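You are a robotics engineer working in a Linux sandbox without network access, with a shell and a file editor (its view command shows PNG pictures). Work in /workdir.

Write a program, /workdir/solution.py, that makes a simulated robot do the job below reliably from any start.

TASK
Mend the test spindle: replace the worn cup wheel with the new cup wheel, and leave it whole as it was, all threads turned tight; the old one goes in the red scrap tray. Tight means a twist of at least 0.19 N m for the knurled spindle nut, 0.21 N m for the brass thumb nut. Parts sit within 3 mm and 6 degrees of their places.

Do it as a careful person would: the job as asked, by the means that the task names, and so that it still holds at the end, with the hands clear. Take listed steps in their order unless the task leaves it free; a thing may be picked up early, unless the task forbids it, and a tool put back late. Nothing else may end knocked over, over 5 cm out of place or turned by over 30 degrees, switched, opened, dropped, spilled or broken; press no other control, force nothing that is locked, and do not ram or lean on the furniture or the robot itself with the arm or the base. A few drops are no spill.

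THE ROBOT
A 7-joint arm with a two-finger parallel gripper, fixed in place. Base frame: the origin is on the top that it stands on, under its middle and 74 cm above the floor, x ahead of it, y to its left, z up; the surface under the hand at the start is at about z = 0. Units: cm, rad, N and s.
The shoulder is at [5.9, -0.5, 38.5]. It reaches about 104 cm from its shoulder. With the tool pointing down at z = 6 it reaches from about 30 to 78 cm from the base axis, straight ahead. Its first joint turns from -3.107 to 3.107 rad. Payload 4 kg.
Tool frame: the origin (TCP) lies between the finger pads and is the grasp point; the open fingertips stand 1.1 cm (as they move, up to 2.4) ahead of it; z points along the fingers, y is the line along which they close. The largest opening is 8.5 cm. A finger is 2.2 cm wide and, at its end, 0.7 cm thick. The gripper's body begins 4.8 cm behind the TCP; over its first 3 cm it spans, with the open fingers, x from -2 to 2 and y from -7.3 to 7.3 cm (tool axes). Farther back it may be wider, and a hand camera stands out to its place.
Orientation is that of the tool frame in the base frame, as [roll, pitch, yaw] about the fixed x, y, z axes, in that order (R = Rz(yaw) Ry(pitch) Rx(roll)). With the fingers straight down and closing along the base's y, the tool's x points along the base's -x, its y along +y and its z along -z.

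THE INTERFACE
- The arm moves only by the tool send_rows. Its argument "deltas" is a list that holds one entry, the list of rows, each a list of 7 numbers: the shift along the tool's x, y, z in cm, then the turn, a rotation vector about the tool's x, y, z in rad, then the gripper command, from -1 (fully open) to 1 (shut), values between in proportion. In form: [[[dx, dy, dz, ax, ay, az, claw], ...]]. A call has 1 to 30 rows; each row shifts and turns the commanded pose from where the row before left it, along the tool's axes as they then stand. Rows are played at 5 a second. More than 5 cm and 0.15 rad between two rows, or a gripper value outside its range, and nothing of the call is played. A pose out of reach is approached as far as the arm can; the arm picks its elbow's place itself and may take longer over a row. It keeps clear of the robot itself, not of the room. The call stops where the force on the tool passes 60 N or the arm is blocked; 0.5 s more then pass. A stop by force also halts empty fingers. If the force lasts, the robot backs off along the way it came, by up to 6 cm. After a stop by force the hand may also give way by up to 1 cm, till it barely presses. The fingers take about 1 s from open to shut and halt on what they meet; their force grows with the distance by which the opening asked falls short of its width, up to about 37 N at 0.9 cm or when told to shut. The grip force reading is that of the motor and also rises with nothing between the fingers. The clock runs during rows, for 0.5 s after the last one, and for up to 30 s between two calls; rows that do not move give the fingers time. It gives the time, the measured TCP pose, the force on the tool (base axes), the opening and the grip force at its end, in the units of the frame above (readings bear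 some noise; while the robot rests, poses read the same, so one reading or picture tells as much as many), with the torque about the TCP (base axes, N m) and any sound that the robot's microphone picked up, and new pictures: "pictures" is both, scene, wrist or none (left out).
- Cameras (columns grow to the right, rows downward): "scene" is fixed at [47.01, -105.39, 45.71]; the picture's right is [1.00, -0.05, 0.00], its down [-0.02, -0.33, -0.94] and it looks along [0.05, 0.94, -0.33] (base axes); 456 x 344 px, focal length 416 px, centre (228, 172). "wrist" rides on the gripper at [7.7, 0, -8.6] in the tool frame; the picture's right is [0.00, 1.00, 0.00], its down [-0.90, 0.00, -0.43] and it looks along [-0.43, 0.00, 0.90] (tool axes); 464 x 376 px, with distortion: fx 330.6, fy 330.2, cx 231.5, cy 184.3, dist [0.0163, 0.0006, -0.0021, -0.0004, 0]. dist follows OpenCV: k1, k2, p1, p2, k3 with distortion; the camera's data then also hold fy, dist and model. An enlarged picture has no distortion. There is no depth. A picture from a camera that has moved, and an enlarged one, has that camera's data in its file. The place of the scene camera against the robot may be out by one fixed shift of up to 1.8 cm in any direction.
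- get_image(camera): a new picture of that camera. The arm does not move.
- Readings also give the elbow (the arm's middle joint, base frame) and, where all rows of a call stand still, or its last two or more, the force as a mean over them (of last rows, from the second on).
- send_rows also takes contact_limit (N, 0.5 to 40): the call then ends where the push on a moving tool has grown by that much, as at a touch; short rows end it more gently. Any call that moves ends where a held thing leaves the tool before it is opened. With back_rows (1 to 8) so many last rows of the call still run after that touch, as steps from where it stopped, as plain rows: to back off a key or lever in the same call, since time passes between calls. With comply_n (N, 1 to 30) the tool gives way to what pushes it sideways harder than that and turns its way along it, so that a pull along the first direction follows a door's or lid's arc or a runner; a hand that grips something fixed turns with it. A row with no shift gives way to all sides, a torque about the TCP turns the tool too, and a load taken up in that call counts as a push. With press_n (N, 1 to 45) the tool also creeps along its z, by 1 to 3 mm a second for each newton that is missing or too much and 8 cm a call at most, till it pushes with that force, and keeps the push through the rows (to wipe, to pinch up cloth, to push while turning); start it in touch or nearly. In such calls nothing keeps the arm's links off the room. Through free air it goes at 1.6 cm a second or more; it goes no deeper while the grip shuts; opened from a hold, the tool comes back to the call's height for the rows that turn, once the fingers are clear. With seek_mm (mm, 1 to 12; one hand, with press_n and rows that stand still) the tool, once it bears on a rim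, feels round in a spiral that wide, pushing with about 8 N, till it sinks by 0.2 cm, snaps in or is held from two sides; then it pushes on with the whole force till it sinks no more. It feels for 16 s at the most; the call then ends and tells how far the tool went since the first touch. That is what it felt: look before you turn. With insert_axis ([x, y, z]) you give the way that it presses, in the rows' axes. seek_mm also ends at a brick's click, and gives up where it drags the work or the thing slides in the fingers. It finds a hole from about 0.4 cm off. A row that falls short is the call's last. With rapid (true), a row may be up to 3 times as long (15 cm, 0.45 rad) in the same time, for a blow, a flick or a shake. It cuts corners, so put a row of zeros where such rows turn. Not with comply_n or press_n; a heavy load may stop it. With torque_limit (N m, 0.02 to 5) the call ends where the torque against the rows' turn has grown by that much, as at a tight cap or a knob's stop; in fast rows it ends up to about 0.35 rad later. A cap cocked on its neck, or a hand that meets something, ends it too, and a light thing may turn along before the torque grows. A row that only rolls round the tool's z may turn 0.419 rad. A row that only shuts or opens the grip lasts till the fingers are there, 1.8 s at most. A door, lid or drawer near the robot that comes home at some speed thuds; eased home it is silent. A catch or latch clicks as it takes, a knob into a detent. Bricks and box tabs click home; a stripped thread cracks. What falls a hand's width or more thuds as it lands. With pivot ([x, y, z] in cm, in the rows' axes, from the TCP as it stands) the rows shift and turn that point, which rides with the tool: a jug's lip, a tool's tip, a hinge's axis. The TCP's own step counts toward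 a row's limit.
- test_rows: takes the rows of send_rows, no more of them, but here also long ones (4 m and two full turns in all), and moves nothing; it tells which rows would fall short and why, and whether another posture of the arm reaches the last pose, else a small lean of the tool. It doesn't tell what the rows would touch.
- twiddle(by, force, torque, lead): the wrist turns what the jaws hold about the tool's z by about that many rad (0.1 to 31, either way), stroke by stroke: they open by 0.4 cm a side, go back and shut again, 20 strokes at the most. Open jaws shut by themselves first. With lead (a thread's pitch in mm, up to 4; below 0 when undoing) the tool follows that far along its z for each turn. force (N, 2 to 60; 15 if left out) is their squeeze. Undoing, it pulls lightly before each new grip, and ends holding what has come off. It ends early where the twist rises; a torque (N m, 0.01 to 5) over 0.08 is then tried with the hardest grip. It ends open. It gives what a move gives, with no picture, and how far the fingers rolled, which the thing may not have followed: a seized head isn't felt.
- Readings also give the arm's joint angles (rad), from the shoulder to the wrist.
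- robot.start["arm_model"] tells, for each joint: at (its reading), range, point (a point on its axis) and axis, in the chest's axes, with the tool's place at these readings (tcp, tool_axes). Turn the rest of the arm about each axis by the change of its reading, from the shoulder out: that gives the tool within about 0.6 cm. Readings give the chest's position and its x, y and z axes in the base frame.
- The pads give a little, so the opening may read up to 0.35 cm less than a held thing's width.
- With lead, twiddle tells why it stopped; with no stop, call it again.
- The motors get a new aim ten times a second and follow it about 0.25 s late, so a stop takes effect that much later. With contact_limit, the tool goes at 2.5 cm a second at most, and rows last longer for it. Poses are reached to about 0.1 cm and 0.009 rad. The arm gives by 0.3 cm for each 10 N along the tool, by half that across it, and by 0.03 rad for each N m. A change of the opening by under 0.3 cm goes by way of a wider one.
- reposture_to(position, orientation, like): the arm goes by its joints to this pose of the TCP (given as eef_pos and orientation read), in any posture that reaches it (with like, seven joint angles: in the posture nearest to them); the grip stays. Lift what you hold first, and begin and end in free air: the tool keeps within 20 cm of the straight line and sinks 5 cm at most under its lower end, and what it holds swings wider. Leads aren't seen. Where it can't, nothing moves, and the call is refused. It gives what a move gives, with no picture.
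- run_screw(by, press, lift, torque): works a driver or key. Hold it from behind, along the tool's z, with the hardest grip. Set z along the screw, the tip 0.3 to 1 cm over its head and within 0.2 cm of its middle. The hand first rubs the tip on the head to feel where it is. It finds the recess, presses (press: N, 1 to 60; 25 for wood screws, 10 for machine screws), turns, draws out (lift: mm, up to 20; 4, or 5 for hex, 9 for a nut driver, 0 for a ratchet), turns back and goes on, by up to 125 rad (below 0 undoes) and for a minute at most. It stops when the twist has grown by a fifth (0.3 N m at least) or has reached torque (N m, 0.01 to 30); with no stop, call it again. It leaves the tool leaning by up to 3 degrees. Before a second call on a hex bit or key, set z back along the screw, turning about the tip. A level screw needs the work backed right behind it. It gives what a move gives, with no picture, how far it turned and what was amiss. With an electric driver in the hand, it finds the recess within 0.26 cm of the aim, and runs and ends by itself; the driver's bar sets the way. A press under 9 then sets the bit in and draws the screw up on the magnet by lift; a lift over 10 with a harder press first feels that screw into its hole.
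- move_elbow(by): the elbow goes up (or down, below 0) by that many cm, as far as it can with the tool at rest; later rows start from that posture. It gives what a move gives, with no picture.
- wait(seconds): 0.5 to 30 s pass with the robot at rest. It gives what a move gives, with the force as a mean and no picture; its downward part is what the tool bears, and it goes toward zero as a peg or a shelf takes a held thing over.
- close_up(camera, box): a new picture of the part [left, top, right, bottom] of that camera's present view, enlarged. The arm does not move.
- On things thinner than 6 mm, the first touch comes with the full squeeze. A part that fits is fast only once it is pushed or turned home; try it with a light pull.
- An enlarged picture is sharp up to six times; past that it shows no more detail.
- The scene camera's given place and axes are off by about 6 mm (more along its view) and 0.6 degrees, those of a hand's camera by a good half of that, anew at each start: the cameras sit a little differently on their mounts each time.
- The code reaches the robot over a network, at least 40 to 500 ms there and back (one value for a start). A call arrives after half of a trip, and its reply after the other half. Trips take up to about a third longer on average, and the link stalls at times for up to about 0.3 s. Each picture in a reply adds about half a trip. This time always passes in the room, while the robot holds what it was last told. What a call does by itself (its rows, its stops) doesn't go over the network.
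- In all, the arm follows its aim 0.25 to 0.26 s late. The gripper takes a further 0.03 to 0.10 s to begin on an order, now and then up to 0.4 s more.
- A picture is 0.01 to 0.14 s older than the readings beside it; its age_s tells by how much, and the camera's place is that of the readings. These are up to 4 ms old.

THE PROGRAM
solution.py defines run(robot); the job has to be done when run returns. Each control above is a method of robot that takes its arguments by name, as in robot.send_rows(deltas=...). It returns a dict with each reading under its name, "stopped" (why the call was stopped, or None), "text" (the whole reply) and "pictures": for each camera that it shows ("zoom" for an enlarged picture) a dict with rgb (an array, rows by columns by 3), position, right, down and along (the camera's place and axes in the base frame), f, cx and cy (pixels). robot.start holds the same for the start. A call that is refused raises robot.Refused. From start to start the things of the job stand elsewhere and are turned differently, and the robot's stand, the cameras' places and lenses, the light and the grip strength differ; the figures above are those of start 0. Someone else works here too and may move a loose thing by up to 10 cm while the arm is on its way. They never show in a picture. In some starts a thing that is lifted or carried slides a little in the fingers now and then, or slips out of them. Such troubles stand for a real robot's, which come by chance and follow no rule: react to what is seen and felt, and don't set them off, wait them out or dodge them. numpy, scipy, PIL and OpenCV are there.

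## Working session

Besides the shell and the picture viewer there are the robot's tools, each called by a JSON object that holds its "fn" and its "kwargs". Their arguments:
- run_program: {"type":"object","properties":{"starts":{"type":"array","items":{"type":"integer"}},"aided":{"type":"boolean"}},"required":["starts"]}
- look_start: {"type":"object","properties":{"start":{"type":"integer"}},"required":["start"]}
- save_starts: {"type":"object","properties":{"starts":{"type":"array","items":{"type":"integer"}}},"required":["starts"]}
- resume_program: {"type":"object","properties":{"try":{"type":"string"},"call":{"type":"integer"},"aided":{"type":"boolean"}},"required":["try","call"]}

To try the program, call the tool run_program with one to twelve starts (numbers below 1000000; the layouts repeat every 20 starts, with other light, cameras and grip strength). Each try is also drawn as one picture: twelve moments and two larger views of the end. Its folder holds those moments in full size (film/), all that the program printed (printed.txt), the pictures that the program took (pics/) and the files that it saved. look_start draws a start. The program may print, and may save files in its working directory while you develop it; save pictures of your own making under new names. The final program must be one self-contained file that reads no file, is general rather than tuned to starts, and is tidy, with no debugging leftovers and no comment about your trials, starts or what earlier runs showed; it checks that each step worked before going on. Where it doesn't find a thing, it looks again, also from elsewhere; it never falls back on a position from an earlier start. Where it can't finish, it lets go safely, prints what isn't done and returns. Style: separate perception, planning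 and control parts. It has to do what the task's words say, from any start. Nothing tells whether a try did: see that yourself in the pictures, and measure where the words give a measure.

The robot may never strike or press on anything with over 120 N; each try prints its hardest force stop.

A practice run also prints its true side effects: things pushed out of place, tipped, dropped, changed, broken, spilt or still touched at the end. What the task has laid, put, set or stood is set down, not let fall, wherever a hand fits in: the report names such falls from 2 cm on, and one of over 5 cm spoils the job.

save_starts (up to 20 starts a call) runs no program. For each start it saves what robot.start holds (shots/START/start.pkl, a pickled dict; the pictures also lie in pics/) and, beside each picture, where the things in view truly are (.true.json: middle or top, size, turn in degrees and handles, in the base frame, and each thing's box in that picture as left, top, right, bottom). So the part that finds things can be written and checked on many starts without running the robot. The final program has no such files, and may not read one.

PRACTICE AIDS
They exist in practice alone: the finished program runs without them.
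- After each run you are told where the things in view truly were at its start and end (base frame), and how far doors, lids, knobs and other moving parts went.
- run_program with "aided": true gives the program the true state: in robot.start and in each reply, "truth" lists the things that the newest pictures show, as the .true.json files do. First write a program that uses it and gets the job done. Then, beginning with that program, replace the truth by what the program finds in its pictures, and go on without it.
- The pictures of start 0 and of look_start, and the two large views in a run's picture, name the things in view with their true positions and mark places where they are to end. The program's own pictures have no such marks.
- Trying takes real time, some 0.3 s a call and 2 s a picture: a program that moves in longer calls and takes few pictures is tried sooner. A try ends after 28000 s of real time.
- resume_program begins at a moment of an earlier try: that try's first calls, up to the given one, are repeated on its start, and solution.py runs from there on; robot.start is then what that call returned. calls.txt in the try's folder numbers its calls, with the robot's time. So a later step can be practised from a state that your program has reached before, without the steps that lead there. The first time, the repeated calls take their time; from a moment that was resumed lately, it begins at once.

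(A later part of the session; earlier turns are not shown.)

View /workdir/dev/a.png

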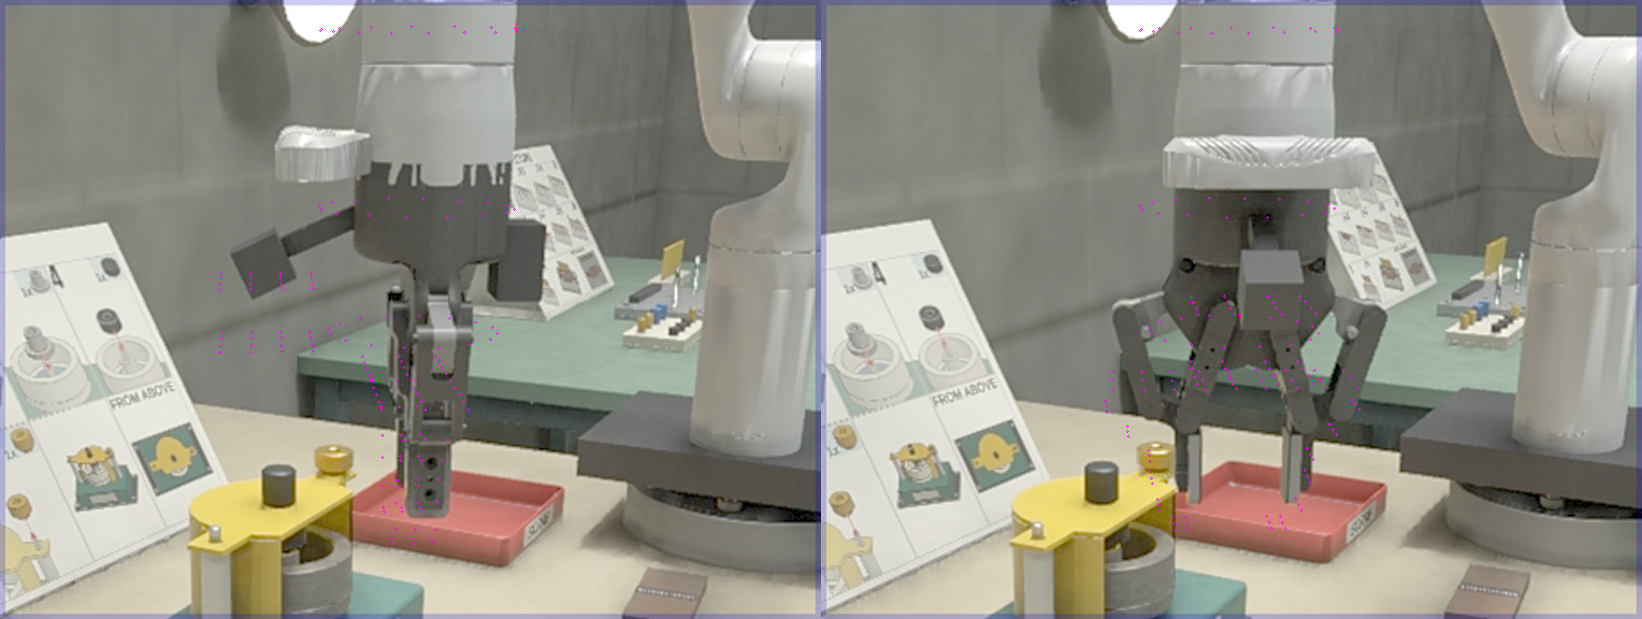

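```bash
cd /workdir; wc -l src/*; cat src/00_head.py src/10_shapes.py
```

```text
  208 src/00_head.py
   89 src/10_shapes.py
   73 src/15_parts.py
  222 src/20_view.py
  127 src/25_eyes.py
  204 src/30_plan.py
  102 src/40_arm.py
  251 src/50_hand.py
  143 src/60_job.py
 1419 total
"""Change the cup wheel of the test spindle.

The spindle is stripped (brass nut, hood, knurled nut, flange, worn wheel), the
worn wheel is laid in the scrap tray, and all is built up again round the new
wheel. Units: cm, rad, N and N m. The file has four parts: geometry,
perception, planning and control; the job itself comes last.
"""
from collections import namedtuple
from contextlib import suppress
from functools import partial

import cv2
import numpy as np
from scipy.ndimage import maximum_filter1d
from scipy.optimize import least_squares
from scipy.spatial.transform import Rotation


class Failure(Exception):
    """A step that could not be done."""


# =============================================================================
# Geometry: poses and the shapes of the parts
# =============================================================================

UP = np.array([0.0, 0.0, 1.0])


def turn(rotvec):
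    return Rotation.from_rotvec(rotvec).as_matrix()


def rotvec_of(rot):
    return Rotation.from_matrix(rot).as_rotvec()


def wrap(angle):
    return (angle + np.pi) % (2 * np.pi) - np.pi


def unit(heading):
    return np.array([np.cos(heading), np.sin(heading), 0.0])


def at(point, z):
    return np.array([point[0], point[1], z], float)


def flat_distance(a, b):
    return float(np.hypot(a[0] - b[0], a[1] - b[1]))


def swing(a, b):
    """The least rotation that takes direction a to direction b."""
    axis = np.cross(a, b)
    size = np.linalg.norm(axis)
    if size < 1e-9:
        return np.eye(3) if a @ b > 0 else turn([np.pi, 0, 0])
    return turn(axis / size * np.arctan2(size, a @ b))


def pointing_down(heading, lean=0.0):
    """Tool axes with x along the heading; a lean tips the fingers that way."""
    x = unit(heading)
    return np.c_[x, np.cross(-UP, x), -UP] @ turn([0, lean, 0])


class Pose:
    """A rigid placement: position p and rotation matrix rot."""

    def __init__(self, p, rot=None):
        self.p = np.array(p, float)
        self.rot = np.eye(3) if rot is None else np.array(rot, float)

    def __mul__(self, other):
        return Pose(self.apply(other.p), self.rot @ other.rot)

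    def apply(self, points):
        return np.asarray(points, float) @ self.rot.T + self.p

    def inverse(self):
        return Pose(-self.rot.T @ self.p, self.rot.T)

    def shifted(self, by):
        return Pose(self.p + by, self.rot)

    def at_height(self, z):
        return Pose(at(self.p, z), self.rot)

    def nudged(self, step):
        """Shifted by step[:3] and turned by step[3:], both in its own axes."""
        return self * Pose(step[:3], turn(step[3:]))

    def turned(self, rot, pivot):
        """Turned about a point; both are given in the outer frame."""
        return Pose(pivot + rot @ (self.p - pivot), rot @ self.rot)

    def levelled(self):
        return Pose(self.p, swing(self.axis, UP) @ self.rot)

    @property
    def axis(self):
        return self.rot[:, 2]

    @property
    def tilt(self):
        return float(np.arccos(np.clip(self.rot[2, 2], -1, 1)))

    @property
    def heading(self):
        return float(np.arctan2(self.rot[1, 0], self.rot[0, 0]))


def ring(radius, z, count, centre=(0.0, 0.0), arc=(0.0, 2 * np.pi)):
    """Points and tangents along a level circle or arc."""
    a = arc[0] + (np.arange(count) + 0.5) / count * (arc[1] - arc[0])
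    points = np.c_[centre[0] + radius * np.cos(a), centre[1] + radius * np.sin(a), np.full(count, z)]
    return points, np.c_[-np.sin(a), np.cos(a), np.zeros(count)]


def segment(a, b, count):
    """Points and tangents along a straight edge."""
    a, b = np.array(a, float), np.array(b, float)
    share = (np.arange(count)[:, None] + 0.5) / count
    return a + share * (b - a), np.tile((b - a) / np.linalg.norm(b - a), (count, 1))


def lattice(xs, ys, zs):
    return np.stack(np.meshgrid(xs, ys, zs), axis=-1).reshape(-1, 3).astype(float)


class Shape:
    """A solid with its origin in the middle of its foot; skin holds points on its surface."""

    radius, height, skin = 0.0, 0.0, None
    repeat = 0.0  # the turn about its axis after which it looks the same

    def curves(self, eye):
        raise NotImplementedError

    def contains(self, points):
        raise NotImplementedError

    @property
    def middle(self):
        return UP * self.height / 2

    def spins(self, within=np.pi):
        """Turns about its axis, by up to this angle, that give it different looks."""
        count = round(min(within, self.repeat / 2) / 0.07)
        return [turn(UP * 0.07 * k) for k in range(-count, count + 1)]

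    def hides(self, points, eye):
        sight = eye - points
        sight /= np.linalg.norm(sight, axis=1, keepdims=True)
        span = np.hypot(2 * self.radius, self.height)
        start = np.maximum(((self.middle - points) * sight).sum(axis=1) - span / 2, 0)
        steps = start + np.geomspace(0.12, span, 24)[:, None]
        return self.contains(points + steps[..., None] * sight).any(axis=0)

    def edges(self, eye):
        """Points and tangents of the edges that an eye at this place sees."""
        points, tangents = (np.vstack(c) for c in zip(*self.curves(eye)))
        seen = ~self.hides(points, eye)
        return points[seen], tangents[seen]

    def lowest(self, pose):
        return float(pose.apply(self.skin)[:, 2].min())

    def resting(self, point, rot):
        """The pose with these axes whose middle is over the point and whose lowest edge is level with it."""
        pose = Pose(point - rot @ self.middle, rot)
        return pose.shifted(UP * (point[2] - self.lowest(pose)))


class Turned(Shape):
    """A solid of revolution, given by its section as (radius, height) corners."""

    GRAIN = 0.01

    def __init__(self, section, marks=()):
        self.section = np.array(section, float)
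        self.radius, self.height = self.section.max(axis=0)
        self.rings = [ring(r, z, int(16 + 40 * r / self.radius)) for r, z in [*section, *marks] if r > 0]
        outline = np.vstack([np.linspace(a, b, int(np.linalg.norm(b - a) / 0.8) + 1, endpoint=False)
                             for a, b in zip(self.section, np.roll(self.section, -1, axis=0))])
        self.skin = np.vstack([ring(r, z, int(9 * r) + 4)[0] for r, z in outline])
        corners = np.round(self.section / self.GRAIN).astype(np.int32) + [0, 4]
        filled = cv2.fillPoly(np.zeros(corners.max(axis=0)[::-1] + 5, np.uint8), [corners], 1)
        self.filled = cv2.erode(filled, np.ones((5, 5), np.uint8)).astype(bool)

    def curves(self, eye):
        found = list(self.rings)
        away, bearing = np.hypot(eye[0], eye[1]), np.arctan2(eye[1], eye[0])
        for (r, z0), (r1, z1) in zip(self.section, self.section[1:]):
            if r == r1 and z1 > z0 and 0 < r < away:
                count = min(int(8 * (z1 - z0) / self.radius * away / np.linalg.norm(eye)) + 1, 10)
                for side in (-1, 1):
                    foot = r * unit(bearing + side * np.arccos(r / away))
                    found.append(segment(at(foot, z0), at(foot, z1), count))
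        return found

    def contains(self, points):
        row = np.clip(points[..., 2] / self.GRAIN + 4.5, 0, self.filled.shape[0] - 1)
        column = np.minimum(np.hypot(points[..., 0], points[..., 1]) / self.GRAIN + 0.5, self.filled.shape[1] - 1)
        return self.filled[row.astype(int), column.astype(int)]


class Hood(Shape):
    """The guard: a cut disc with two holed tabs along x, a skirt and a knob."""

    DISC, FLAT, TOP, PLATE = 6.1, -3.05, 7.7, 0.3
    TAB_END, TAB_SIDE, HOLE, HOLE_AT = 9.5, 1.3, 0.5, 8.2
    radius, height, repeat = 9.6, 10.3, 2 * np.pi

    def __init__(self):
        r, top, side, end = self.DISC, self.TOP, self.TAB_SIDE, self.TAB_END
        self.knob = Turned([(0, top), (1.2, top), (1.2, 10.05), (0.95, 10.3), (0, 10.3)])
        root, cut = np.arcsin(side / r), np.arcsin(self.FLAT / r)
        corner = r * np.cos(cut)
        self.outline = [ring(r, top, 44, arc=(root, np.pi - root)), ring(r, top, 5, arc=(cut, -root)),
                        ring(r, top, 5, arc=(np.pi + root, np.pi - cut)), ring(r, 0.0, 24, arc=(cut, np.pi - cut))]
        for way in (-1, 1):
            self.outline.append(segment((way * corner, self.FLAT, 0), (way * corner, self.FLAT, top), 8))
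            for z in (top, top - self.PLATE):
                self.outline += [segment((0, self.FLAT, z), (way * corner, self.FLAT, z), 12),
                                 ring(self.HOLE, z, 16, centre=(way * self.HOLE_AT, 0)),
                                 segment((way * end, -side, z), (way * end, side, z), 8),
                                 segment((way * r, -side, z), (way * end, -side, z), 10),
                                 segment((way * r, side, z), (way * end, side, z), 10)]
        plate = lattice(np.linspace(-end, end, 21), np.linspace(self.FLAT, r, 12), [top])
        skirt = [ring(r, z, 28, arc=(cut, np.pi - cut))[0] for z in np.linspace(0, top, 8)]
        self.skin = np.vstack([plate[self.covers(*plate.T[:2], 0.1)], *skirt, self.knob.skin])

    def curves(self, eye):
        return self.outline + self.knob.curves(eye)

    def covers(self, x, y, margin=0.0):
        disc = (np.hypot(x, y) < self.DISC + margin) & (y > self.FLAT - margin)
        return disc | (abs(x) < self.TAB_END + margin) & (abs(y) < self.TAB_SIDE + margin)

    def contains(self, points):
        x, y, z = np.moveaxis(points, -1, 0)
        plate = self.covers(x, y, -0.03) & (z > self.TOP - self.PLATE)
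        body = (np.hypot(x, y) < self.DISC - 0.03) & (y > self.FLAT + 0.02) & (z > 0)
        return (plate | body) & (z < self.TOP) | self.knob.contains(points)


class Tray(Shape):
    """A square tray with thin walls."""

    INNER, FLOOR = 8.2, 0.4
    radius, height, repeat = 8.5, 3.0, np.pi / 2

    def __init__(self):
        self.outline = [segment(at(half * unit(a) - 7 * unit(a + np.pi / 2), z),
                                at(half * unit(a) + 7 * unit(a + np.pi / 2), z), 20)
                        for a in np.arange(4) * np.pi / 2
                        for half, z in ((self.radius, self.height), (self.radius, 0), (self.INNER, self.FLOOR))]
        self.skin = np.vstack([points for points, _ in self.outline])

    def curves(self, eye):
        return self.outline

    def contains(self, points):
        out, z = abs(points[..., :2]).max(axis=-1), points[..., 2]
        return (out < self.radius - 0.02) & (z > 0) & (z < np.where(out > self.INNER + 0.02, self.height, self.FLOOR))


class Stand(Shape):
    """The plate that the arm is bolted to, in the base frame; it juts out over the bench."""

    NEAR, FAR, UNDER, TOP = (-9.0, -12.5), (12.0, 22.0), 7.0, 10.0
    skin = lattice(*np.linspace(NEAR, FAR, 40).T, [TOP])

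    def clearance(self, points):
        return np.linalg.norm(points[..., :2] - np.clip(points[..., :2], self.NEAR, self.FAR), axis=-1)

    def hides(self, points, eye):
        shares = [(z - points[:, 2:]) / (eye[2] - points[:, 2:]) for z in (self.UNDER, self.TOP)]
        return np.any([(self.clearance(points + share * (eye - points)) < 0.3) & (share[:, 0] > 0)
                       for share in shares], axis=0)


STAND_SHAPE = Stand()
HOOD_SHAPE = Hood()
TRAY_SHAPE = Tray()
BRASS_SHAPE = Turned([(0.45, 0), (0.9, 0), (0.9, 0.55), (1.4, 0.55), (1.4, 1.79), (1.34, 1.85), (0.51, 1.85),
                      (0.45, 1.79)])
KNURLED_SHAPE = Turned([(0.65, 0), (1.15, 0), (1.15, 0.56), (1.8, 0.56), (1.8, 2.09), (1.74, 2.15), (0.71, 2.15),
                        (0.65, 2.09)])
FLANGE_SHAPE = Turned([(0.66, 0), (2.06, 0), (2.1, 0.54), (2.04, 0.6), (1.3, 0.6), (1.3, 2.54), (1.24, 2.6),
                       (0.72, 2.6), (0.66, 2.54)])
WHEEL_SHAPE = Turned([(0.67, 0), (5, 0), (5, 3.94), (4.94, 4), (3.88, 4), (3.84, 3.94), (3.84, 1.2), (0.67, 1.2)],
                     marks=[(3.13, 1.2)])
```

```bash
cd /workdir; cat src/15_parts.py src/20_view.py
```

```text
class Thing:
    """Something that can be recognised; pose is where it was last seen or felt."""

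    def __init__(self, name, shape, tint, pose=None):
        self.name, self.shape, self.tint, self.pose = name, shape, tint, pose

    @property
    def middle(self):
        return self.pose.apply(self.shape.middle)


Pinch = namedtuple("Pinch", "out height width")
Thread = namedtuple("Thread", "pitch length twist")


class Part(Thing):
    """A part of the spindle.

    seat is the place of its foot in the spindle's frame, and pin_top the height
    of the pin that it slips over. pinch tells where the fingers take it.
    """

    def __init__(self, name, shape, tint, seat, pin_top, pinch, thread=None):
        super().__init__(name, shape, tint)
        self.seat, self.pin_top, self.pinch, self.thread = Pose(seat), pin_top, pinch, thread
        self.opening = pinch.width + 1.5


class Station:
    """The things of the job. The spindle's frame has x toward the brass nut and y toward its back."""

    SHAFT_TOP, STUD_TOP, BASE_TOP = 11.65, 14.65, 5.0

    def __init__(self):
        post, rim = Hood.HOLE_AT, Pinch(4.35, 2.6, 1.3)
        self.frame = None
        self.tray = Thing("scrap tray", TRAY_SHAPE, "red")
        self.worn = Part("worn cup wheel", WHEEL_SHAPE, "grey or blue", (0, 0, 6.0), self.SHAFT_TOP, rim)
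        self.new = Part("new cup wheel", WHEEL_SHAPE, "grey or blue", (0, 0, 6.0), self.SHAFT_TOP, rim)
        self.flange = Part("wheel flange", FLANGE_SHAPE, "grey", (0, 0, 7.2), self.SHAFT_TOP, Pinch(0, 1.8, 2.6))
        self.knurled = Part("knurled spindle nut", KNURLED_SHAPE, "black", (0, 0, 9.8), self.SHAFT_TOP,
                            Pinch(0, 1.4, 3.55), Thread(0.175, 1.1, 0.19))
        self.hood = Part("wheel hood", HOOD_SHAPE, "yellow", (0, 0, 5.3), self.STUD_TOP - Hood.TOP + Hood.PLATE,
                         Pinch(0, 9.0, 2.4))
        self.brass = Part("brass thumb nut", BRASS_SHAPE, "yellow", (post, 0, 13.0), self.STUD_TOP,
                          Pinch(0, 1.3, 2.8), Thread(0.125, 0.8, 0.21))
        self.things = [Thing("robot's stand", STAND_SHAPE, "black", Pose(np.zeros(3))),
                       self.tray, self.worn, self.new, self.flange, self.knurled, self.hood, self.brass]
        self.body = np.vstack([lattice(np.linspace(-10, 10, 21), np.linspace(-6.7, 6.7, 15), [self.BASE_TOP]),
                               lattice(np.linspace(-12, 12, 25), np.linspace(-7.5, 7.5, 16), [1.0]),
                               ring(2.0, 6.0, 16)[0], ring(0.5, self.SHAFT_TOP, 6)[0],
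                               *(ring(0.7, self.STUD_TOP, 8, centre=(x, 0))[0] for x in (-post, post))])

    def seat(self, part):
        return self.frame * part.seat

    def others(self, thing):
        return [other for other in self.things if other is not thing and other.pose is not None]

    def on_pin(self, part):
        return (flat_distance(part.pose.p, self.seat(part).p) < 0.8 and part.pose.p[2] < part.pin_top
                and part.pose.tilt < 0.3)

    def seated(self, part):
        off = self.seat(part).inverse() * part.pose
        top = UP * part.pinch.height
        return np.linalg.norm(off.apply(top) - top) < 0.3 and off.tilt < 0.1

    def in_tray(self, part):
        off = self.tray.pose.inverse() * part.pose
        return abs(off.apply(part.shape.middle)[:2]).max() < 4 and off.apply(part.shape.skin)[:, 2].max() < 5.4


# =============================================================================
# Perception: fitting the shapes to pictures
# =============================================================================

# Colours, as log ratios against the table: red to green, blue to green, brightness.
TINTS = {
    "table": lambda red, blue, light: (abs(red) < 0.06) & (abs(blue + 0.03) < 0.1) & (light > -0.9),
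    "yellow": lambda red, blue, light: (red > 0) & (blue < -0.22),
    "green": lambda red, blue, light: (red < -0.16) & (blue < 0.25),
    "red": lambda red, blue, light: (red > 0.24) & (blue > -0.12),
    "grey": lambda red, blue, light: (red > -0.2) & (blue - red > 0.09) & (blue < 0.35),
    "black": lambda red, blue, light: (abs(red) < 0.2) & (light < -0.45),
    "grey or blue": lambda red, blue, light: blue - red > 0.08,
}

Sighting = namedtuple("Sighting", "score pose")


def tones(rgb):
    red, green, blue = np.moveaxis(np.log(cv2.GaussianBlur(np.float32(rgb), (0, 0), 1.0) + 8), -1, 0)
    return np.dstack([red - green, blue - green, green])


def table_tone(rgb):
    """The commonest of the bright colours in a picture of the bench."""
    tone = tones(rgb).reshape(-1, 3)
    tone = tone[tone[:, 2] > np.percentile(tone[:, 2], 85) - 0.4]
    mode = np.median(tone, axis=0)
    for width in (0.08, 0.05, 0.04):
        off = np.linalg.norm(tone[:, :2] - mode[:2], axis=1)
        mode = np.median(tone[off < off.min() + width], axis=0)
    return mode


def fingertip_reach(gap):
    """How far the fingertips stand ahead of the TCP at this opening."""
    return 2.4 - 0.093 * (max(gap, 1.0) / 2 - 0.5) ** 2


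def edge_merit(contrast):
    return contrast ** 2 / (contrast ** 2 + 0.07 ** 2)


def step_across(gx, gy, nx, ny):
    """The step in log colour across a normal, counted only where the edge runs square to it."""
    across, along = (np.sqrt(np.einsum("...i,...i", g, g) / 3) for g in (gx * nx + gy * ny, gy * nx - gx * ny))
    return np.maximum(across - 1.5 * along, 0)


class View:
    """One picture with its camera, its colours and gradients, and the fingers masked out."""

    BEARINGS = 12

    def __init__(self, picture, table, mount=np.zeros(6), tool=None, gap=None):
        self.rgb = np.asarray(picture["rgb"], np.float32)
        self.focal = np.array([picture["f"], picture.get("fy", picture["f"])])
        self.centre = np.array([picture["cx"], picture["cy"]])
        self.dist = np.array(picture.get("dist", np.zeros(5)), float)
        axes = np.c_[picture["right"], picture["down"], picture["along"]]
        self.stated = Pose(picture["position"], Rotation.from_matrix(axes).as_matrix())
        self.camera = self.stated.nudged(mount)
        self.tool, self.table = tool, table
        self.clear = np.zeros(self.rgb.shape[:2], np.uint8)
        self.clear[3:-3, 3:-3] = 1
        if tool is not None:
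            self._mask_fingers(gap)
        smooth = cv2.GaussianBlur(np.log(self.rgb + 20), (0, 0), 1.0)
        self.gradients = [cv2.Sobel(smooth, cv2.CV_32F, *order, scale=0.44) * self.clear[..., None]
                          for order in ((1, 0), (0, 1))]
        self._maps = {}

    def _mask_fingers(self, gap):
        tip, inner = fingertip_reach(gap), gap / 2
        pad = [(1.15, inner, tip), (1.15, inner + 0.9, tip), (1.2, inner, tip - 3.8), (1.2, inner + 2.0, tip - 3.8),
               (0.9, inner + 1.6, tip - 1.0)]
        link = [(1.5, inner, tip - 3.7), (1.5, inner + 2.0, tip - 3.7), (1.5, inner + 4.2, tip - 6.3),
                (2.0, inner, tip - 7.5), (2.0, inner + 3.5, tip - 7.5)]
        for side in (-1, 1):
            for block in (pad, link):
                corners = [(face * x, side * y, z) for x, y, z in block for face in (-1, 1)]
                outline = np.clip(self.project(self.tool.apply(corners)), -9999, 9999)
                cv2.fillConvexPoly(self.clear, cv2.convexHull(outline.astype(np.int32)), 0)

    def project(self, points, camera=None):
        camera = camera or self.camera
        local = (np.asarray(points) - camera.p) @ camera.rot
        xy = local[..., :2] / np.maximum(local[..., 2:], 0.5)
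        if self.dist.any():
            k1, k2, p1, p2, _ = self.dist
            x, y = xy[..., 0], xy[..., 1]
            r2 = np.minimum(x * x + y * y, 4.0)
            gain = 1 + k1 * r2 + k2 * r2 * r2
            xy = np.stack([x * gain + 2 * p1 * x * y + p2 * (r2 + 2 * x * x),
                           y * gain + 2 * p2 * x * y + p1 * (r2 + 2 * y * y)], axis=-1)
        return xy * self.focal + self.centre

    def on_plane(self, pixel, z):
        """Where the ray of a pixel meets the level plane at height z (lens distortion left out)."""
        ray = self.camera.rot @ np.r_[(np.asarray(pixel) - self.centre) / self.focal, 1.0]
        return self.camera.p + ray * (z - self.camera.p[2]) / min(ray[2], -1e-3)

    def scale(self, point):
        """Pixels to the centimetre at a point."""
        return self.focal[0] / max((point - self.camera.p) @ self.camera.axis, 5.0)

    def shows(self, pixels):
        return self.sample(self.clear, pixels, cv2.INTER_NEAREST) > 0

    @staticmethod
    def sample(image, pixels, method=cv2.INTER_LINEAR):
        grid = np.asarray(pixels, np.float32).reshape(-1, pixels.shape[-2], 2)
        return cv2.remap(image, grid, None, method).reshape(pixels.shape[:-1] + image.shape[2:])

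    def tinted(self, tint):
        """1 where the picture has this colour."""
        if tint not in self._maps:
            self._maps[tint] = TINTS[tint](*np.moveaxis(tones(self.rgb) - self.table, -1, 0)) * self.clear
        return self._maps[tint]

    def patches(self, tint, z):
        """(Area in square cm, middle) of each patch of a colour, taken to lie at height z."""
        count, _, stats, middles = cv2.connectedComponentsWithStats(self.tinted(tint))
        places = [self.on_plane(middle, z) for middle in middles]
        return [(stats[i, cv2.CC_STAT_AREA] / self.scale(places[i]) ** 2, places[i]) for i in range(1, count)]

    def edge_maps(self, slack):
        """For each bearing of a normal, the merit of the best such edge within slack pixels."""
        if slack not in self._maps:
            disc = cv2.getStructuringElement(cv2.MORPH_ELLIPSE, (2 * slack + 1,) * 2)
            normals = [np.float32(unit(k * np.pi / self.BEARINGS)[:2]) for k in range(self.BEARINGS)]
            self._maps[slack] = [cv2.dilate(np.uint8(255 * edge_merit(step_across(*self.gradients, *normal))), disc)
                                 for normal in normals]
        return self._maps[slack]

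    def trace(self, shape, pose, others=()):
        """The edges of a placed shape that this view shows: its own points, pixels, normals."""
        points, tangents = shape.edges(pose.inverse().apply(self.camera.p))
        pixels = self.project(pose.apply(points))
        along = self.project(pose.apply(points + 0.01 * tangents)) - pixels
        normals = along[:, ::-1] * [1, -1] / (np.linalg.norm(along, axis=1, keepdims=True) + 1e-12)
        keep = self.shows(pixels)
        for other in others:
            back = other.pose.inverse()
            keep &= ~other.shape.hides((back * pose).apply(points), back.apply(self.camera.p))
        return points[keep], pixels[keep], normals[keep], keep.mean()

    def slide(self, thing, pose, reach, others=(), slack=0.06):
        """The best match of a thing's edges and colour, moved level by up to reach cm."""
        _, pixels, normals, share = self.trace(thing.shape, pose, others)
        if share < 0.3:
            return Sighting(0.0, pose)
        middle = pose.apply(thing.shape.skin.mean(axis=0))
        scale = self.scale(middle)
        half = min(int(reach * scale), 150)

        def around(image, pixel):
            return cv2.getRectSubPix(image, (2 * half + 1,) * 2, tuple(map(float, pixel)), patchType=cv2.CV_32F)

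        maps = self.edge_maps(max(1, round(slack * scale)))
        bearings = np.round(np.arctan2(normals[:, 1], normals[:, 0]) / np.pi * self.BEARINGS).astype(int)
        edges = sum(around(maps[k % self.BEARINGS], pixel) for k, pixel in zip(bearings, pixels)) / (255 * len(pixels))
        skin = self.project(pose.apply(thing.shape.skin[::len(thing.shape.skin) // 50]))
        skin = skin[self.shows(skin)]
        colour = sum(around(self.tinted(thing.tint), pixel) for pixel in skin) / max(len(skin), 1)
        score = edges * (0.5 + 0.5 * np.minimum(colour / 0.6, 1)) * min(1.0, 0.4 + share)
        row, column = np.unravel_index(score.argmax(), score.shape)
        pixel = self.project(middle)
        shift = self.on_plane(pixel + [column - half, row - half], middle[2]) - self.on_plane(pixel, middle[2])
        return Sighting(float(score.max()), pose.shifted(shift))

    def nearest_edges(self, pixels, normals, spread):
        """For each pixel, the offset along its normal to a close edge, and a weight from 0 to 1."""
        offsets = np.arange(-np.ceil(2.5 * spread) - 1, np.ceil(2.5 * spread) + 1.1, 0.5)
        line = pixels[:, None] + offsets[:, None] * normals[:, None]
        profile = step_across(*(self.sample(g, line) for g in self.gradients), *normals.T[..., None, None])
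        left, middle, right = profile[:, :-2], profile[:, 1:-1], profile[:, 2:]
        peak = (middle > left) & (middle >= right)
        where = offsets[1:-1] + peak * 0.25 * (right - left) / np.maximum(2 * middle - left - right, 1e-6)
        merit = peak * edge_merit(middle) * np.exp(-0.5 * (where / spread) ** 2)
        best = np.arange(len(pixels)), merit.argmax(axis=1)
        return where[best], merit[best]


def refine(views, thing, pose, leeway, others=(), axes=np.eye(3), coarse=0.15):
    """Least squares pull of a thing's edges onto those of the pictures.

    leeway is how far the pose may be out, along and about the given axes;
    coarse is the first search width in cm.
    """
    leeway = np.array(leeway, float)
    free = np.flatnonzero(leeway)
    pivot = pose.apply(thing.shape.skin.mean(axis=0))
    x = np.zeros(6)

    def moved(step):
        return pose.turned(turn(axes @ step[3:]), pivot).shifted(axes @ step[:3])

    for spreads in ([coarse, coarse, 0.7 * coarse, 0.1], [0.07, 0.05, 0.05], [0.03, 0.02, 0.02]):
        tracks = []
        for view in views:
            points, pixels, normals, share = view.trace(thing.shape, moved(x), others)
            if share:
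                slope = np.stack([((view.project(moved(x + probe).apply(points)) - pixels) * normals).sum(axis=1)
                                  for probe in 1e-4 * np.eye(6)[free]], axis=1) / 1e-4
                tracks.append((view, points, normals, slope, view.scale(pivot)))
        for spread in spreads:
            matrix = np.diag(leeway[free] ** -2.0)
            pull = -matrix @ x[free]
            for view, points, normals, slope, scale in tracks:
                offsets, weights = view.nearest_edges(view.project(moved(x).apply(points)), normals,
                                                      max(spread * scale, 1.0))
                weights = weights / max(0.06 * scale, 1.5) ** 2
                matrix += slope.T @ (slope * weights[:, None])
                pull += slope.T @ (offsets * weights)
            x[free] += np.linalg.solve(matrix, pull)
    return Sighting(min(view.slide(thing, moved(x), 0, others).score for view in views), moved(x))


def best(sightings):
    return max(sightings, key=lambda sighting: sighting.score, default=Sighting(0.0, None))
```

```bash
cd /workdir; cat src/25_eyes.py src/30_plan.py
```

```text
def sweep(view, thing, rots, heights, others):
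    """Sightings of a thing lying with any of these axes anywhere in a picture, the best first."""
    rows, columns = view.clear.shape
    colour = cv2.boxFilter(np.float32(view.tinted(thing.tint)), -1, (96, 96), normalize=False)
    found = []
    for column, row, z in lattice(np.linspace(36, columns - 36, 7), np.linspace(36, rows - 36, 6), heights):
        point = at(view.on_plane((column, row), z + thing.shape.height / 2), z)
        scale = view.scale(point)
        if np.hypot(*point[:2]) < 120 and colour[int(row), int(column)] > 2 * scale ** 2:
            found.append(best(view.slide(thing, thing.shape.resting(point, rot), 38 / scale, slack=0.2)
                              for rot in rots))
    found = sorted(found, key=lambda sighting: -sighting.score)[:8]
    found = [view.slide(thing, sighting.pose, 1.0, others, slack=0.15) for sighting in found]
    return sorted(found, key=lambda sighting: -sighting.score)


class Eyes:
    """The cameras, and what can be measured with them from where the arm stands."""

    SURE = 0.6
    LEVEL = (0.5, 0.5, 0, 0, 0, 0.1)
    LOOSE = (0.3, 0.3, 0.3, 0.05, 0.05, 0.1)
    MOUNT_LEEWAY = (0.3, 0.3, 0.7, 0.006, 0.006, 0.006)

    def __init__(self, robot, arm, station):
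        self.robot, self.arm, self.station = robot, arm, station
        first = robot.start["pictures"]["wrist"]
        self.lens = View(first, table_tone(first["rgb"]))
        self.on_tool = arm.tool.inverse() * self.lens.stated
        self.table, self.mount, self.marks = self.lens.table, np.zeros(6), []

    def scene(self):
        picture = self.robot.get_image(camera="scene")["pictures"]["scene"]
        return View(picture, table_tone(picture["rgb"]))

    def look(self, point=None, radius=0.0):
        """A picture from the hand, enlarged round the point if one is given."""
        box = None
        if point is not None:
            camera = (self.arm.tool * self.on_tool).nudged(self.mount)
            size = np.array(self.lens.clear.shape[::-1])
            half = size * max(radius * self.lens.focal[0] / np.linalg.norm(point - camera.p) / size[1], 1 / 12)
            if half[1] < 0.4 * size[1]:
                middle = np.clip(self.lens.project(point, camera), half, size - half)
                box = [int(edge) for edge in np.r_[middle - half, middle + half]]
        if box:
            picture = self.robot.close_up(camera="wrist", box=box)["pictures"]["zoom"]
        else:
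            picture = self.robot.get_image(camera="wrist")["pictures"]["wrist"]
        return View(picture, self.table, self.mount, self.arm.tool, self.arm.gap)

    def look_at(self, thing, pose):
        return self.look(pose.apply(thing.shape.middle), 1.3 * thing.shape.radius + 1.0)

    def balance(self, bare_points):
        """Learn the table's colour in the hand camera, from places known to be bare."""
        view = self.look()
        pixels = view.project(bare_points)
        pixels = pixels[view.shows(pixels)]
        self.table = table_tone(view.sample(view.rgb, pixels)[None] if len(pixels) > 50 else view.rgb)

    def spot_spindle(self):
        """Find the spindle by its hood, anywhere under the hand."""
        view, hood = self.look(), self.station.hood
        top = hood.seat.p[2] + Hood.TOP
        found = best(view.slide(hood, Pose(at(middle, hood.seat.p[2] + rise), turn(UP * heading)), 3.5, slack=0.25)
                     for area, middle in view.patches("yellow", top) if area > 60
                     for heading in np.radians(np.arange(0, 360, 4)) for rise in (-0.7, 0.7))
        if found.score < self.SURE:
            return False
        self.station.frame = found.pose.at_height(0)
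        return self.calibrate(hood, 1.5, view)

    def calibrate(self, part, reach, view=None):
        """Add a sight of a seated part, and solve for the spindle's frame and the camera's mount."""
        station = self.station
        seat = station.seat(part)
        view = view or self.look_at(part, seat)
        rough = best(view.slide(part, seat.shifted(UP * rise * reach), reach, slack=0.1 * reach)
                     for rise in (0, -0.5, 0.5, -1, 1))
        found = refine([view], part, rough.pose, (0.5, 0.5, 1, 0, 0, 0.1), coarse=0.2 * reach)
        if found.score < 0.75:
            return False
        points, pixels, _, _ = view.trace(part.shape, found.pose)
        self.marks.append((view, part.seat.apply(points[::4]), pixels[::4], 0.12 * view.scale(found.pose.p)))

        def frame_of(x):
            return station.frame.nudged([x[6], x[7], 0, 0, 0, x[8]])

        def misfit(x):
            misses = [(seen.project(frame_of(x).apply(marks), seen.stated.nudged(x[:6])) - spots) / blur
                      for seen, marks, spots, blur in self.marks]
            return np.r_[np.vstack(misses).ravel(), x[:6] / self.MOUNT_LEEWAY]

        solved = least_squares(misfit, np.r_[self.mount, 0, 0, 0], loss="soft_l1", f_scale=0.3, x_scale="jac").x
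        self.mount, station.frame = solved[:6], frame_of(solved)
        return True

    def confirm(self, thing, reach=1.0, leeway=LOOSE, guess=None):
        """Is the thing within reach cm of where it is thought to be? If so, its pose is renewed."""
        guess, others = guess or thing.pose, self.station.others(thing)
        view = self.look_at(thing, guess)
        rough = best(view.slide(thing, guess * Pose(np.zeros(3), rot), reach, others, slack=0.12)
                     for rot in thing.shape.spins(0.1))
        found = best(refine([view], thing, pose, leeway, others, self.arm.tool.rot if leeway[2] else np.eye(3))
                     for pose in (guess, rough.pose))
        trace("confirm", thing.name, found)
        if found.score > self.SURE:
            thing.pose = found.pose
        return found.score > self.SURE

    def spot(self, thing, view):
        """Find a thing that stands on the table anywhere in this picture from the hand."""
        for sighting in sweep(view, thing, thing.shape.spins(), [0.0], self.station.others(thing))[:2]:
            trace("spot", thing.name, sighting)
            if sighting.score > 0.5 and self.confirm(thing, leeway=self.LEVEL, guess=sighting.pose):
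                return True
        return False

    def hints(self, thing):
        """Places on the table where the fixed camera seems to show the thing."""
        view = self.scene()
        found = sweep(view, thing, thing.shape.spins()[::3], [0.0], self.station.others(thing))
        return [pose.p for score, pose in found if score > 0.75 and flat_distance(pose.p, self.station.frame.p) < 60][:1]


# =============================================================================
# Planning: reach, free room, grips and routes
# =============================================================================

class Reach:
    """Where the arm can put its tool, and ways there that keep its joints in range."""

    HAND, LONGEST, NEAREST, ROLL = 31.0, 71.8, 25.0, 2.45

    def __init__(self, start):
        joints = np.array(start["arm_model"]["point"]) + start["chest position"]
        self.shoulder = at(joints[0], joints[1, 2])

    def bearing(self, point):
        return float(np.arctan2(point[1] - self.shoulder[1], point[0] - self.shoulder[0]))

    def distance(self, point):
        return flat_distance(point, self.shoulder)

    def point(self, bearing, distance, z):
        return at(self.shoulder + distance * unit(bearing), z)

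    def polar(self, pose, wrist=0.0):
        """A tool pose as bearing, distance, height, roll against the bearing (near the wrist's angle), and lean."""
        bearing, lean = self.bearing(pose.p), swing(-UP, pose.axis)
        roll = wrist + wrap(Pose(pose.p, lean.T @ pose.rot).heading - bearing - wrist)
        return np.r_[bearing, self.distance(pose.p), pose.p[2], roll, turn(-UP * bearing) @ rotvec_of(lean)]

    def pose(self, polar):
        lean = turn(turn(UP * polar[0]) @ polar[4:])
        return Pose(self.point(*polar[:3]), lean @ pointing_down(polar[0] + polar[3]))

    def arc(self, start, end, wrist):
        """Poses from start to end that go round the robot and never wind the wrist through its stop."""
        a, b = self.polar(start, wrist), self.polar(end)
        count = int(max(np.linalg.norm(end.p - start.p) / 2.0,
                        (abs(b[0] + b[3] - a[0] - a[3]) + np.linalg.norm(b[4:] - a[4:])) / 0.135)) + 1
        return [self.pose(polar) for polar in np.linspace(a, b, count + 1)]

    def drawn_in(self, pose):
        """The pose, or the one nearer to the robot that the stretched arm just reaches."""
        wrist = pose.p - self.HAND * pose.axis
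        limit = np.sqrt(self.LONGEST ** 2 - (wrist[2] - self.shoulder[2]) ** 2)
        return pose.shifted(unit(self.bearing(wrist)) * min(limit - self.distance(wrist), 0))

    def strain(self, pose):
        """Near 0 for an easy pose, and infinite for one that the arm cannot take."""
        wrist = pose.p - self.HAND * pose.axis
        stretch = np.linalg.norm(wrist - self.shoulder)
        near, roll = min(self.distance(wrist), self.distance(pose.p)), abs(self.polar(pose)[3])
        if stretch > self.LONGEST or near < self.NEAREST or roll > self.ROLL:
            return np.inf
        return 0.15 * roll + 4 * max(roll - 1.9, 0) + 0.3 * max(stretch - 67, 0) + 0.3 * max(34 - near, 0)

    def overlook(self, point, z, roll=0.0):
        """A pose at height z from which the hand camera sees the point."""
        bearing, distance = np.clip(self.bearing(point), -1.5, 1.5), self.distance(point)
        stand = np.clip(distance, 34, 68 - z / 4)
        lean = max(np.arctan2(distance - stand, z), 0) * unit(-np.pi / 2)
        return self.pose(np.r_[bearing, stand, z, roll, lean])

    def posture(self, pose):
        """Joint angles with the elbow straight up, near those that reach the pose."""
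        polar = self.polar(pose)
        return [float(polar[0]), 0.45, 0.0, 1.45, 0.0, 1.25, float(polar[3])]


def hand_points(gap):
    """Points on the fingers, the gripper's body and the camera, in the tool's frame."""
    tip, inner = fingertip_reach(gap), gap / 2
    fingers = [(x, side * (inner + out), tip - back) for x in (-1, 0, 1) for side in (-1, 1)
               for out, back in ((0, 0), (0.7, 0), (1.5, 1), (1.9, 2.5), (2, 3.7), (3.1, 5), (4.2, 6.3))]
    return np.vstack([fingers, lattice([-2, 0, 2], np.linspace(-6, 6, 9), [-5.5]), ring(4.2, -8.0, 16)[0],
                      ring(4.7, -14.0, 16)[0], ring(4.7, -22.0, 16)[0],
                      lattice([5, 6.5, 8, 9.5], [-2.5, -1, 1, 2.5], [-7.5, -10.5])])


class Relief:
    """The height of what stands on the bench, as a map."""

    CELL, HALF = 0.5, 120.0
    SIZE = int(2 * HALF / CELL) + 1

    def __init__(self, ground, points):
        heights = np.float32(ground)
        np.maximum.at(heights, self.index(points), points[:, 2])
        self.close = cv2.dilate(heights, np.ones((3, 3), np.uint8))
        self.wide = cv2.dilate(heights, cv2.getStructuringElement(cv2.MORPH_ELLIPSE, (9, 9)))

    @classmethod
    def index(cls, points):
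        cells = np.clip(np.round((points[..., :2] + cls.HALF) / cls.CELL), 0, cls.SIZE - 1).astype(int)
        return cells[..., 1], cells[..., 0]

    def depth(self, points):
        """How far the deepest of the points lies under the things near it."""
        return float((self.wide[self.index(points)] - points[:, 2]).max())

    def crowding(self, points):
        cells = self.index(points)
        close, wide = (np.clip(heights[cells] - points[:, 2], 0, 2).sum() for heights in (self.close, self.wide))
        return float(0.5 * close + 0.05 * wide)


class Planner:
    """Chooses places, grips and routes from what has been seen of the bench."""

    PAD = 1.5

    def __init__(self, station, reach):
        self.station, self.reach = station, reach
        span = np.linspace(-Relief.HALF, Relief.HALF, Relief.SIZE)
        self.cells = lattice(span, span, [0.0]).reshape(Relief.SIZE, Relief.SIZE, 3)
        self.bare = np.zeros((Relief.SIZE, Relief.SIZE), bool)

    def note_table(self, view):
        """Mark what the picture shows as bare table."""
        seen = view.sample(view.tinted("table"), view.project(self.cells), cv2.INTER_NEAREST)
        self.bare |= cv2.morphologyEx(seen, cv2.MORPH_OPEN, np.ones((7, 7), np.uint8)).astype(bool)

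    def note_under(self, thing):
        """Mark the table under a thing that stands on it."""
        self.bare |= self._distances(thing.pose.p) < np.hypot(*thing.shape.skin.T[:2]).max() + 1.5

    def _distances(self, point):
        return np.linalg.norm(self.cells - at(point, 0), axis=2)

    def relief(self, without=None):
        """All but one thing. What is not known to be bare counts as low, but as a tall card behind the spindle."""
        station = self.station
        behind = station.frame.inverse().apply(self.cells)[..., 1]
        ground = np.where(self.bare, 0, np.clip(2.5 * (behind - 13), 2.5, 27))
        skins = [thing.pose.apply(thing.shape.skin) for thing in station.others(without)]
        return Relief(ground, np.vstack([station.frame.apply(station.body), *skins]))

    def route(self, across, gap, part=None, held=None):
        """The poses raised clear of everything: a held part stays low, and an empty hand well above loose things."""
        points, relief = hand_points(gap), self.relief(part)
        if part:
            points = np.vstack([points, held.apply(part.shape.skin)])
        needed = maximum_filter1d([pose.p[2] + relief.depth(pose.apply(points)) + 1.6 for pose in across], 3)
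        if part:
            heights = np.minimum(np.maximum.accumulate(needed), np.maximum.accumulate(needed[::-1])[::-1])
        else:
            cruise = max(needed.max(), 15 * (flat_distance(across[0].p, across[-1].p) > 3))
            heights = [max(pose.p[2], cruise) for pose in across]
        return [self.reach.drawn_in(pose.at_height(z)) for pose, z in zip(across, heights)]

    def free_spots(self, part):
        """Bare places near the part, within easy reach and clear of everything else, the best first."""
        room = cv2.distanceTransform(np.uint8(self.relief(part).close <= 0), cv2.DIST_L2, 5) * Relief.CELL
        spare = room - min(part.shape.radius, Hood.DISC)
        out = self._distances(self.reach.shoulder)
        behind = self.station.frame.inverse().apply(self.cells)[..., 1]
        cost = self._distances(part.middle) + 10 * np.maximum(4.0 - spare, 0) + 3 * np.maximum(out - 63, 0)
        cost[(spare < 1) | (out < 33) | (out > 66 + part.pinch.out) | (behind > 3) | (self.cells[..., 0] < 12)] = np.inf
        for _ in range(6):
            if np.isfinite(cost.min()):
                spot = self.cells[np.unravel_index(cost.argmin(), cost.shape)]
                cost[self._distances(spot) < 5] = np.inf
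                yield spot

    def _ranked(self, part, options):
        """The tool poses among (pose, cost) that the arm can take, the easiest and least crowded first."""
        relief, hand = self.relief(part), hand_points(part.opening)
        rated = [(cost + self.reach.strain(pose) + relief.crowding(pose.apply(hand)), pose) for pose, cost in options]
        return [pose for cost, pose in sorted(rated, key=lambda entry: entry[0]) if cost < np.inf]

    def grips(self, part):
        """Tool poses that pinch the part; a grip square to it comes before a slanted one."""
        pose, pinch, options = part.pose, part.pinch, []
        round_part = isinstance(part.shape, Turned)
        if round_part:
            pose = Pose(pose.p, turn(UP * np.arctan2(pose.axis[1], pose.axis[0])) @ turn([0, pose.tilt, 0]))
        floor = part.shape.lowest(pose)
        for spin, out, lean in lattice(np.arange(24) * np.pi / 12, np.unique([-pinch.out, pinch.out]),
                                       [0, -0.2, 0.2, -0.4, 0.4, -0.6, 0.6, 0.8]):
            centre = pose * Pose(np.zeros(3), pointing_down(spin)) * Pose([0, out, -pinch.height])
            tool = centre * Pose(np.zeros(3), turn([0, lean, 0])) * Pose([0, 0, -self.PAD])
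            if -tool.axis[2] < np.cos(0.95):
                continue
            tips = tool.apply([(-1.1, 0, 2.4), (1.1, 0, 2.4)])[:, 2].min()
            tool = tool.shifted(UP * max(max(centre.p[2] - 1.0 if lean else 0, floor + 0.25) - tips, 0))
            askew = 0 if round_part else 6 * (abs(np.cos(spin)) > 0.1)
            options.append((tool, askew + (8 + 3 * abs(lean) if lean else 0)))
        return self._ranked(part, options)

    def placings(self, part, held, goals):
        """Tool poses that put the held part at one of the goals, turned any way if it is round."""
        spins = np.arange(24) * np.pi / 12 if isinstance(part.shape, Turned) else [0.0]
        back = held.inverse()
        return self._ranked(part, [(goal * Pose(np.zeros(3), turn(UP * spin)) * back, 0.3 * rank)
                                   for rank, goal in enumerate(goals) for spin in spins])

    def tray_goals(self):
        """Places for a wheel in the tray that can be reached from above, past the robot's stand."""
        tray, shifts = self.station.tray.pose, np.linspace(-2.3, 2.3, 5)
        points = tray.apply(lattice(shifts, shifts, [Tray.FLOOR]))
        lack = np.maximum(WHEEL_SHAPE.radius + 1.8 - STAND_SHAPE.clearance(points), 0)
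        order = np.argsort(np.linalg.norm(points - tray.p, axis=1))
        return [Pose(points[i], tray.rot) for i in order if lack[i] < lack.min() + 0.2][:9]
```

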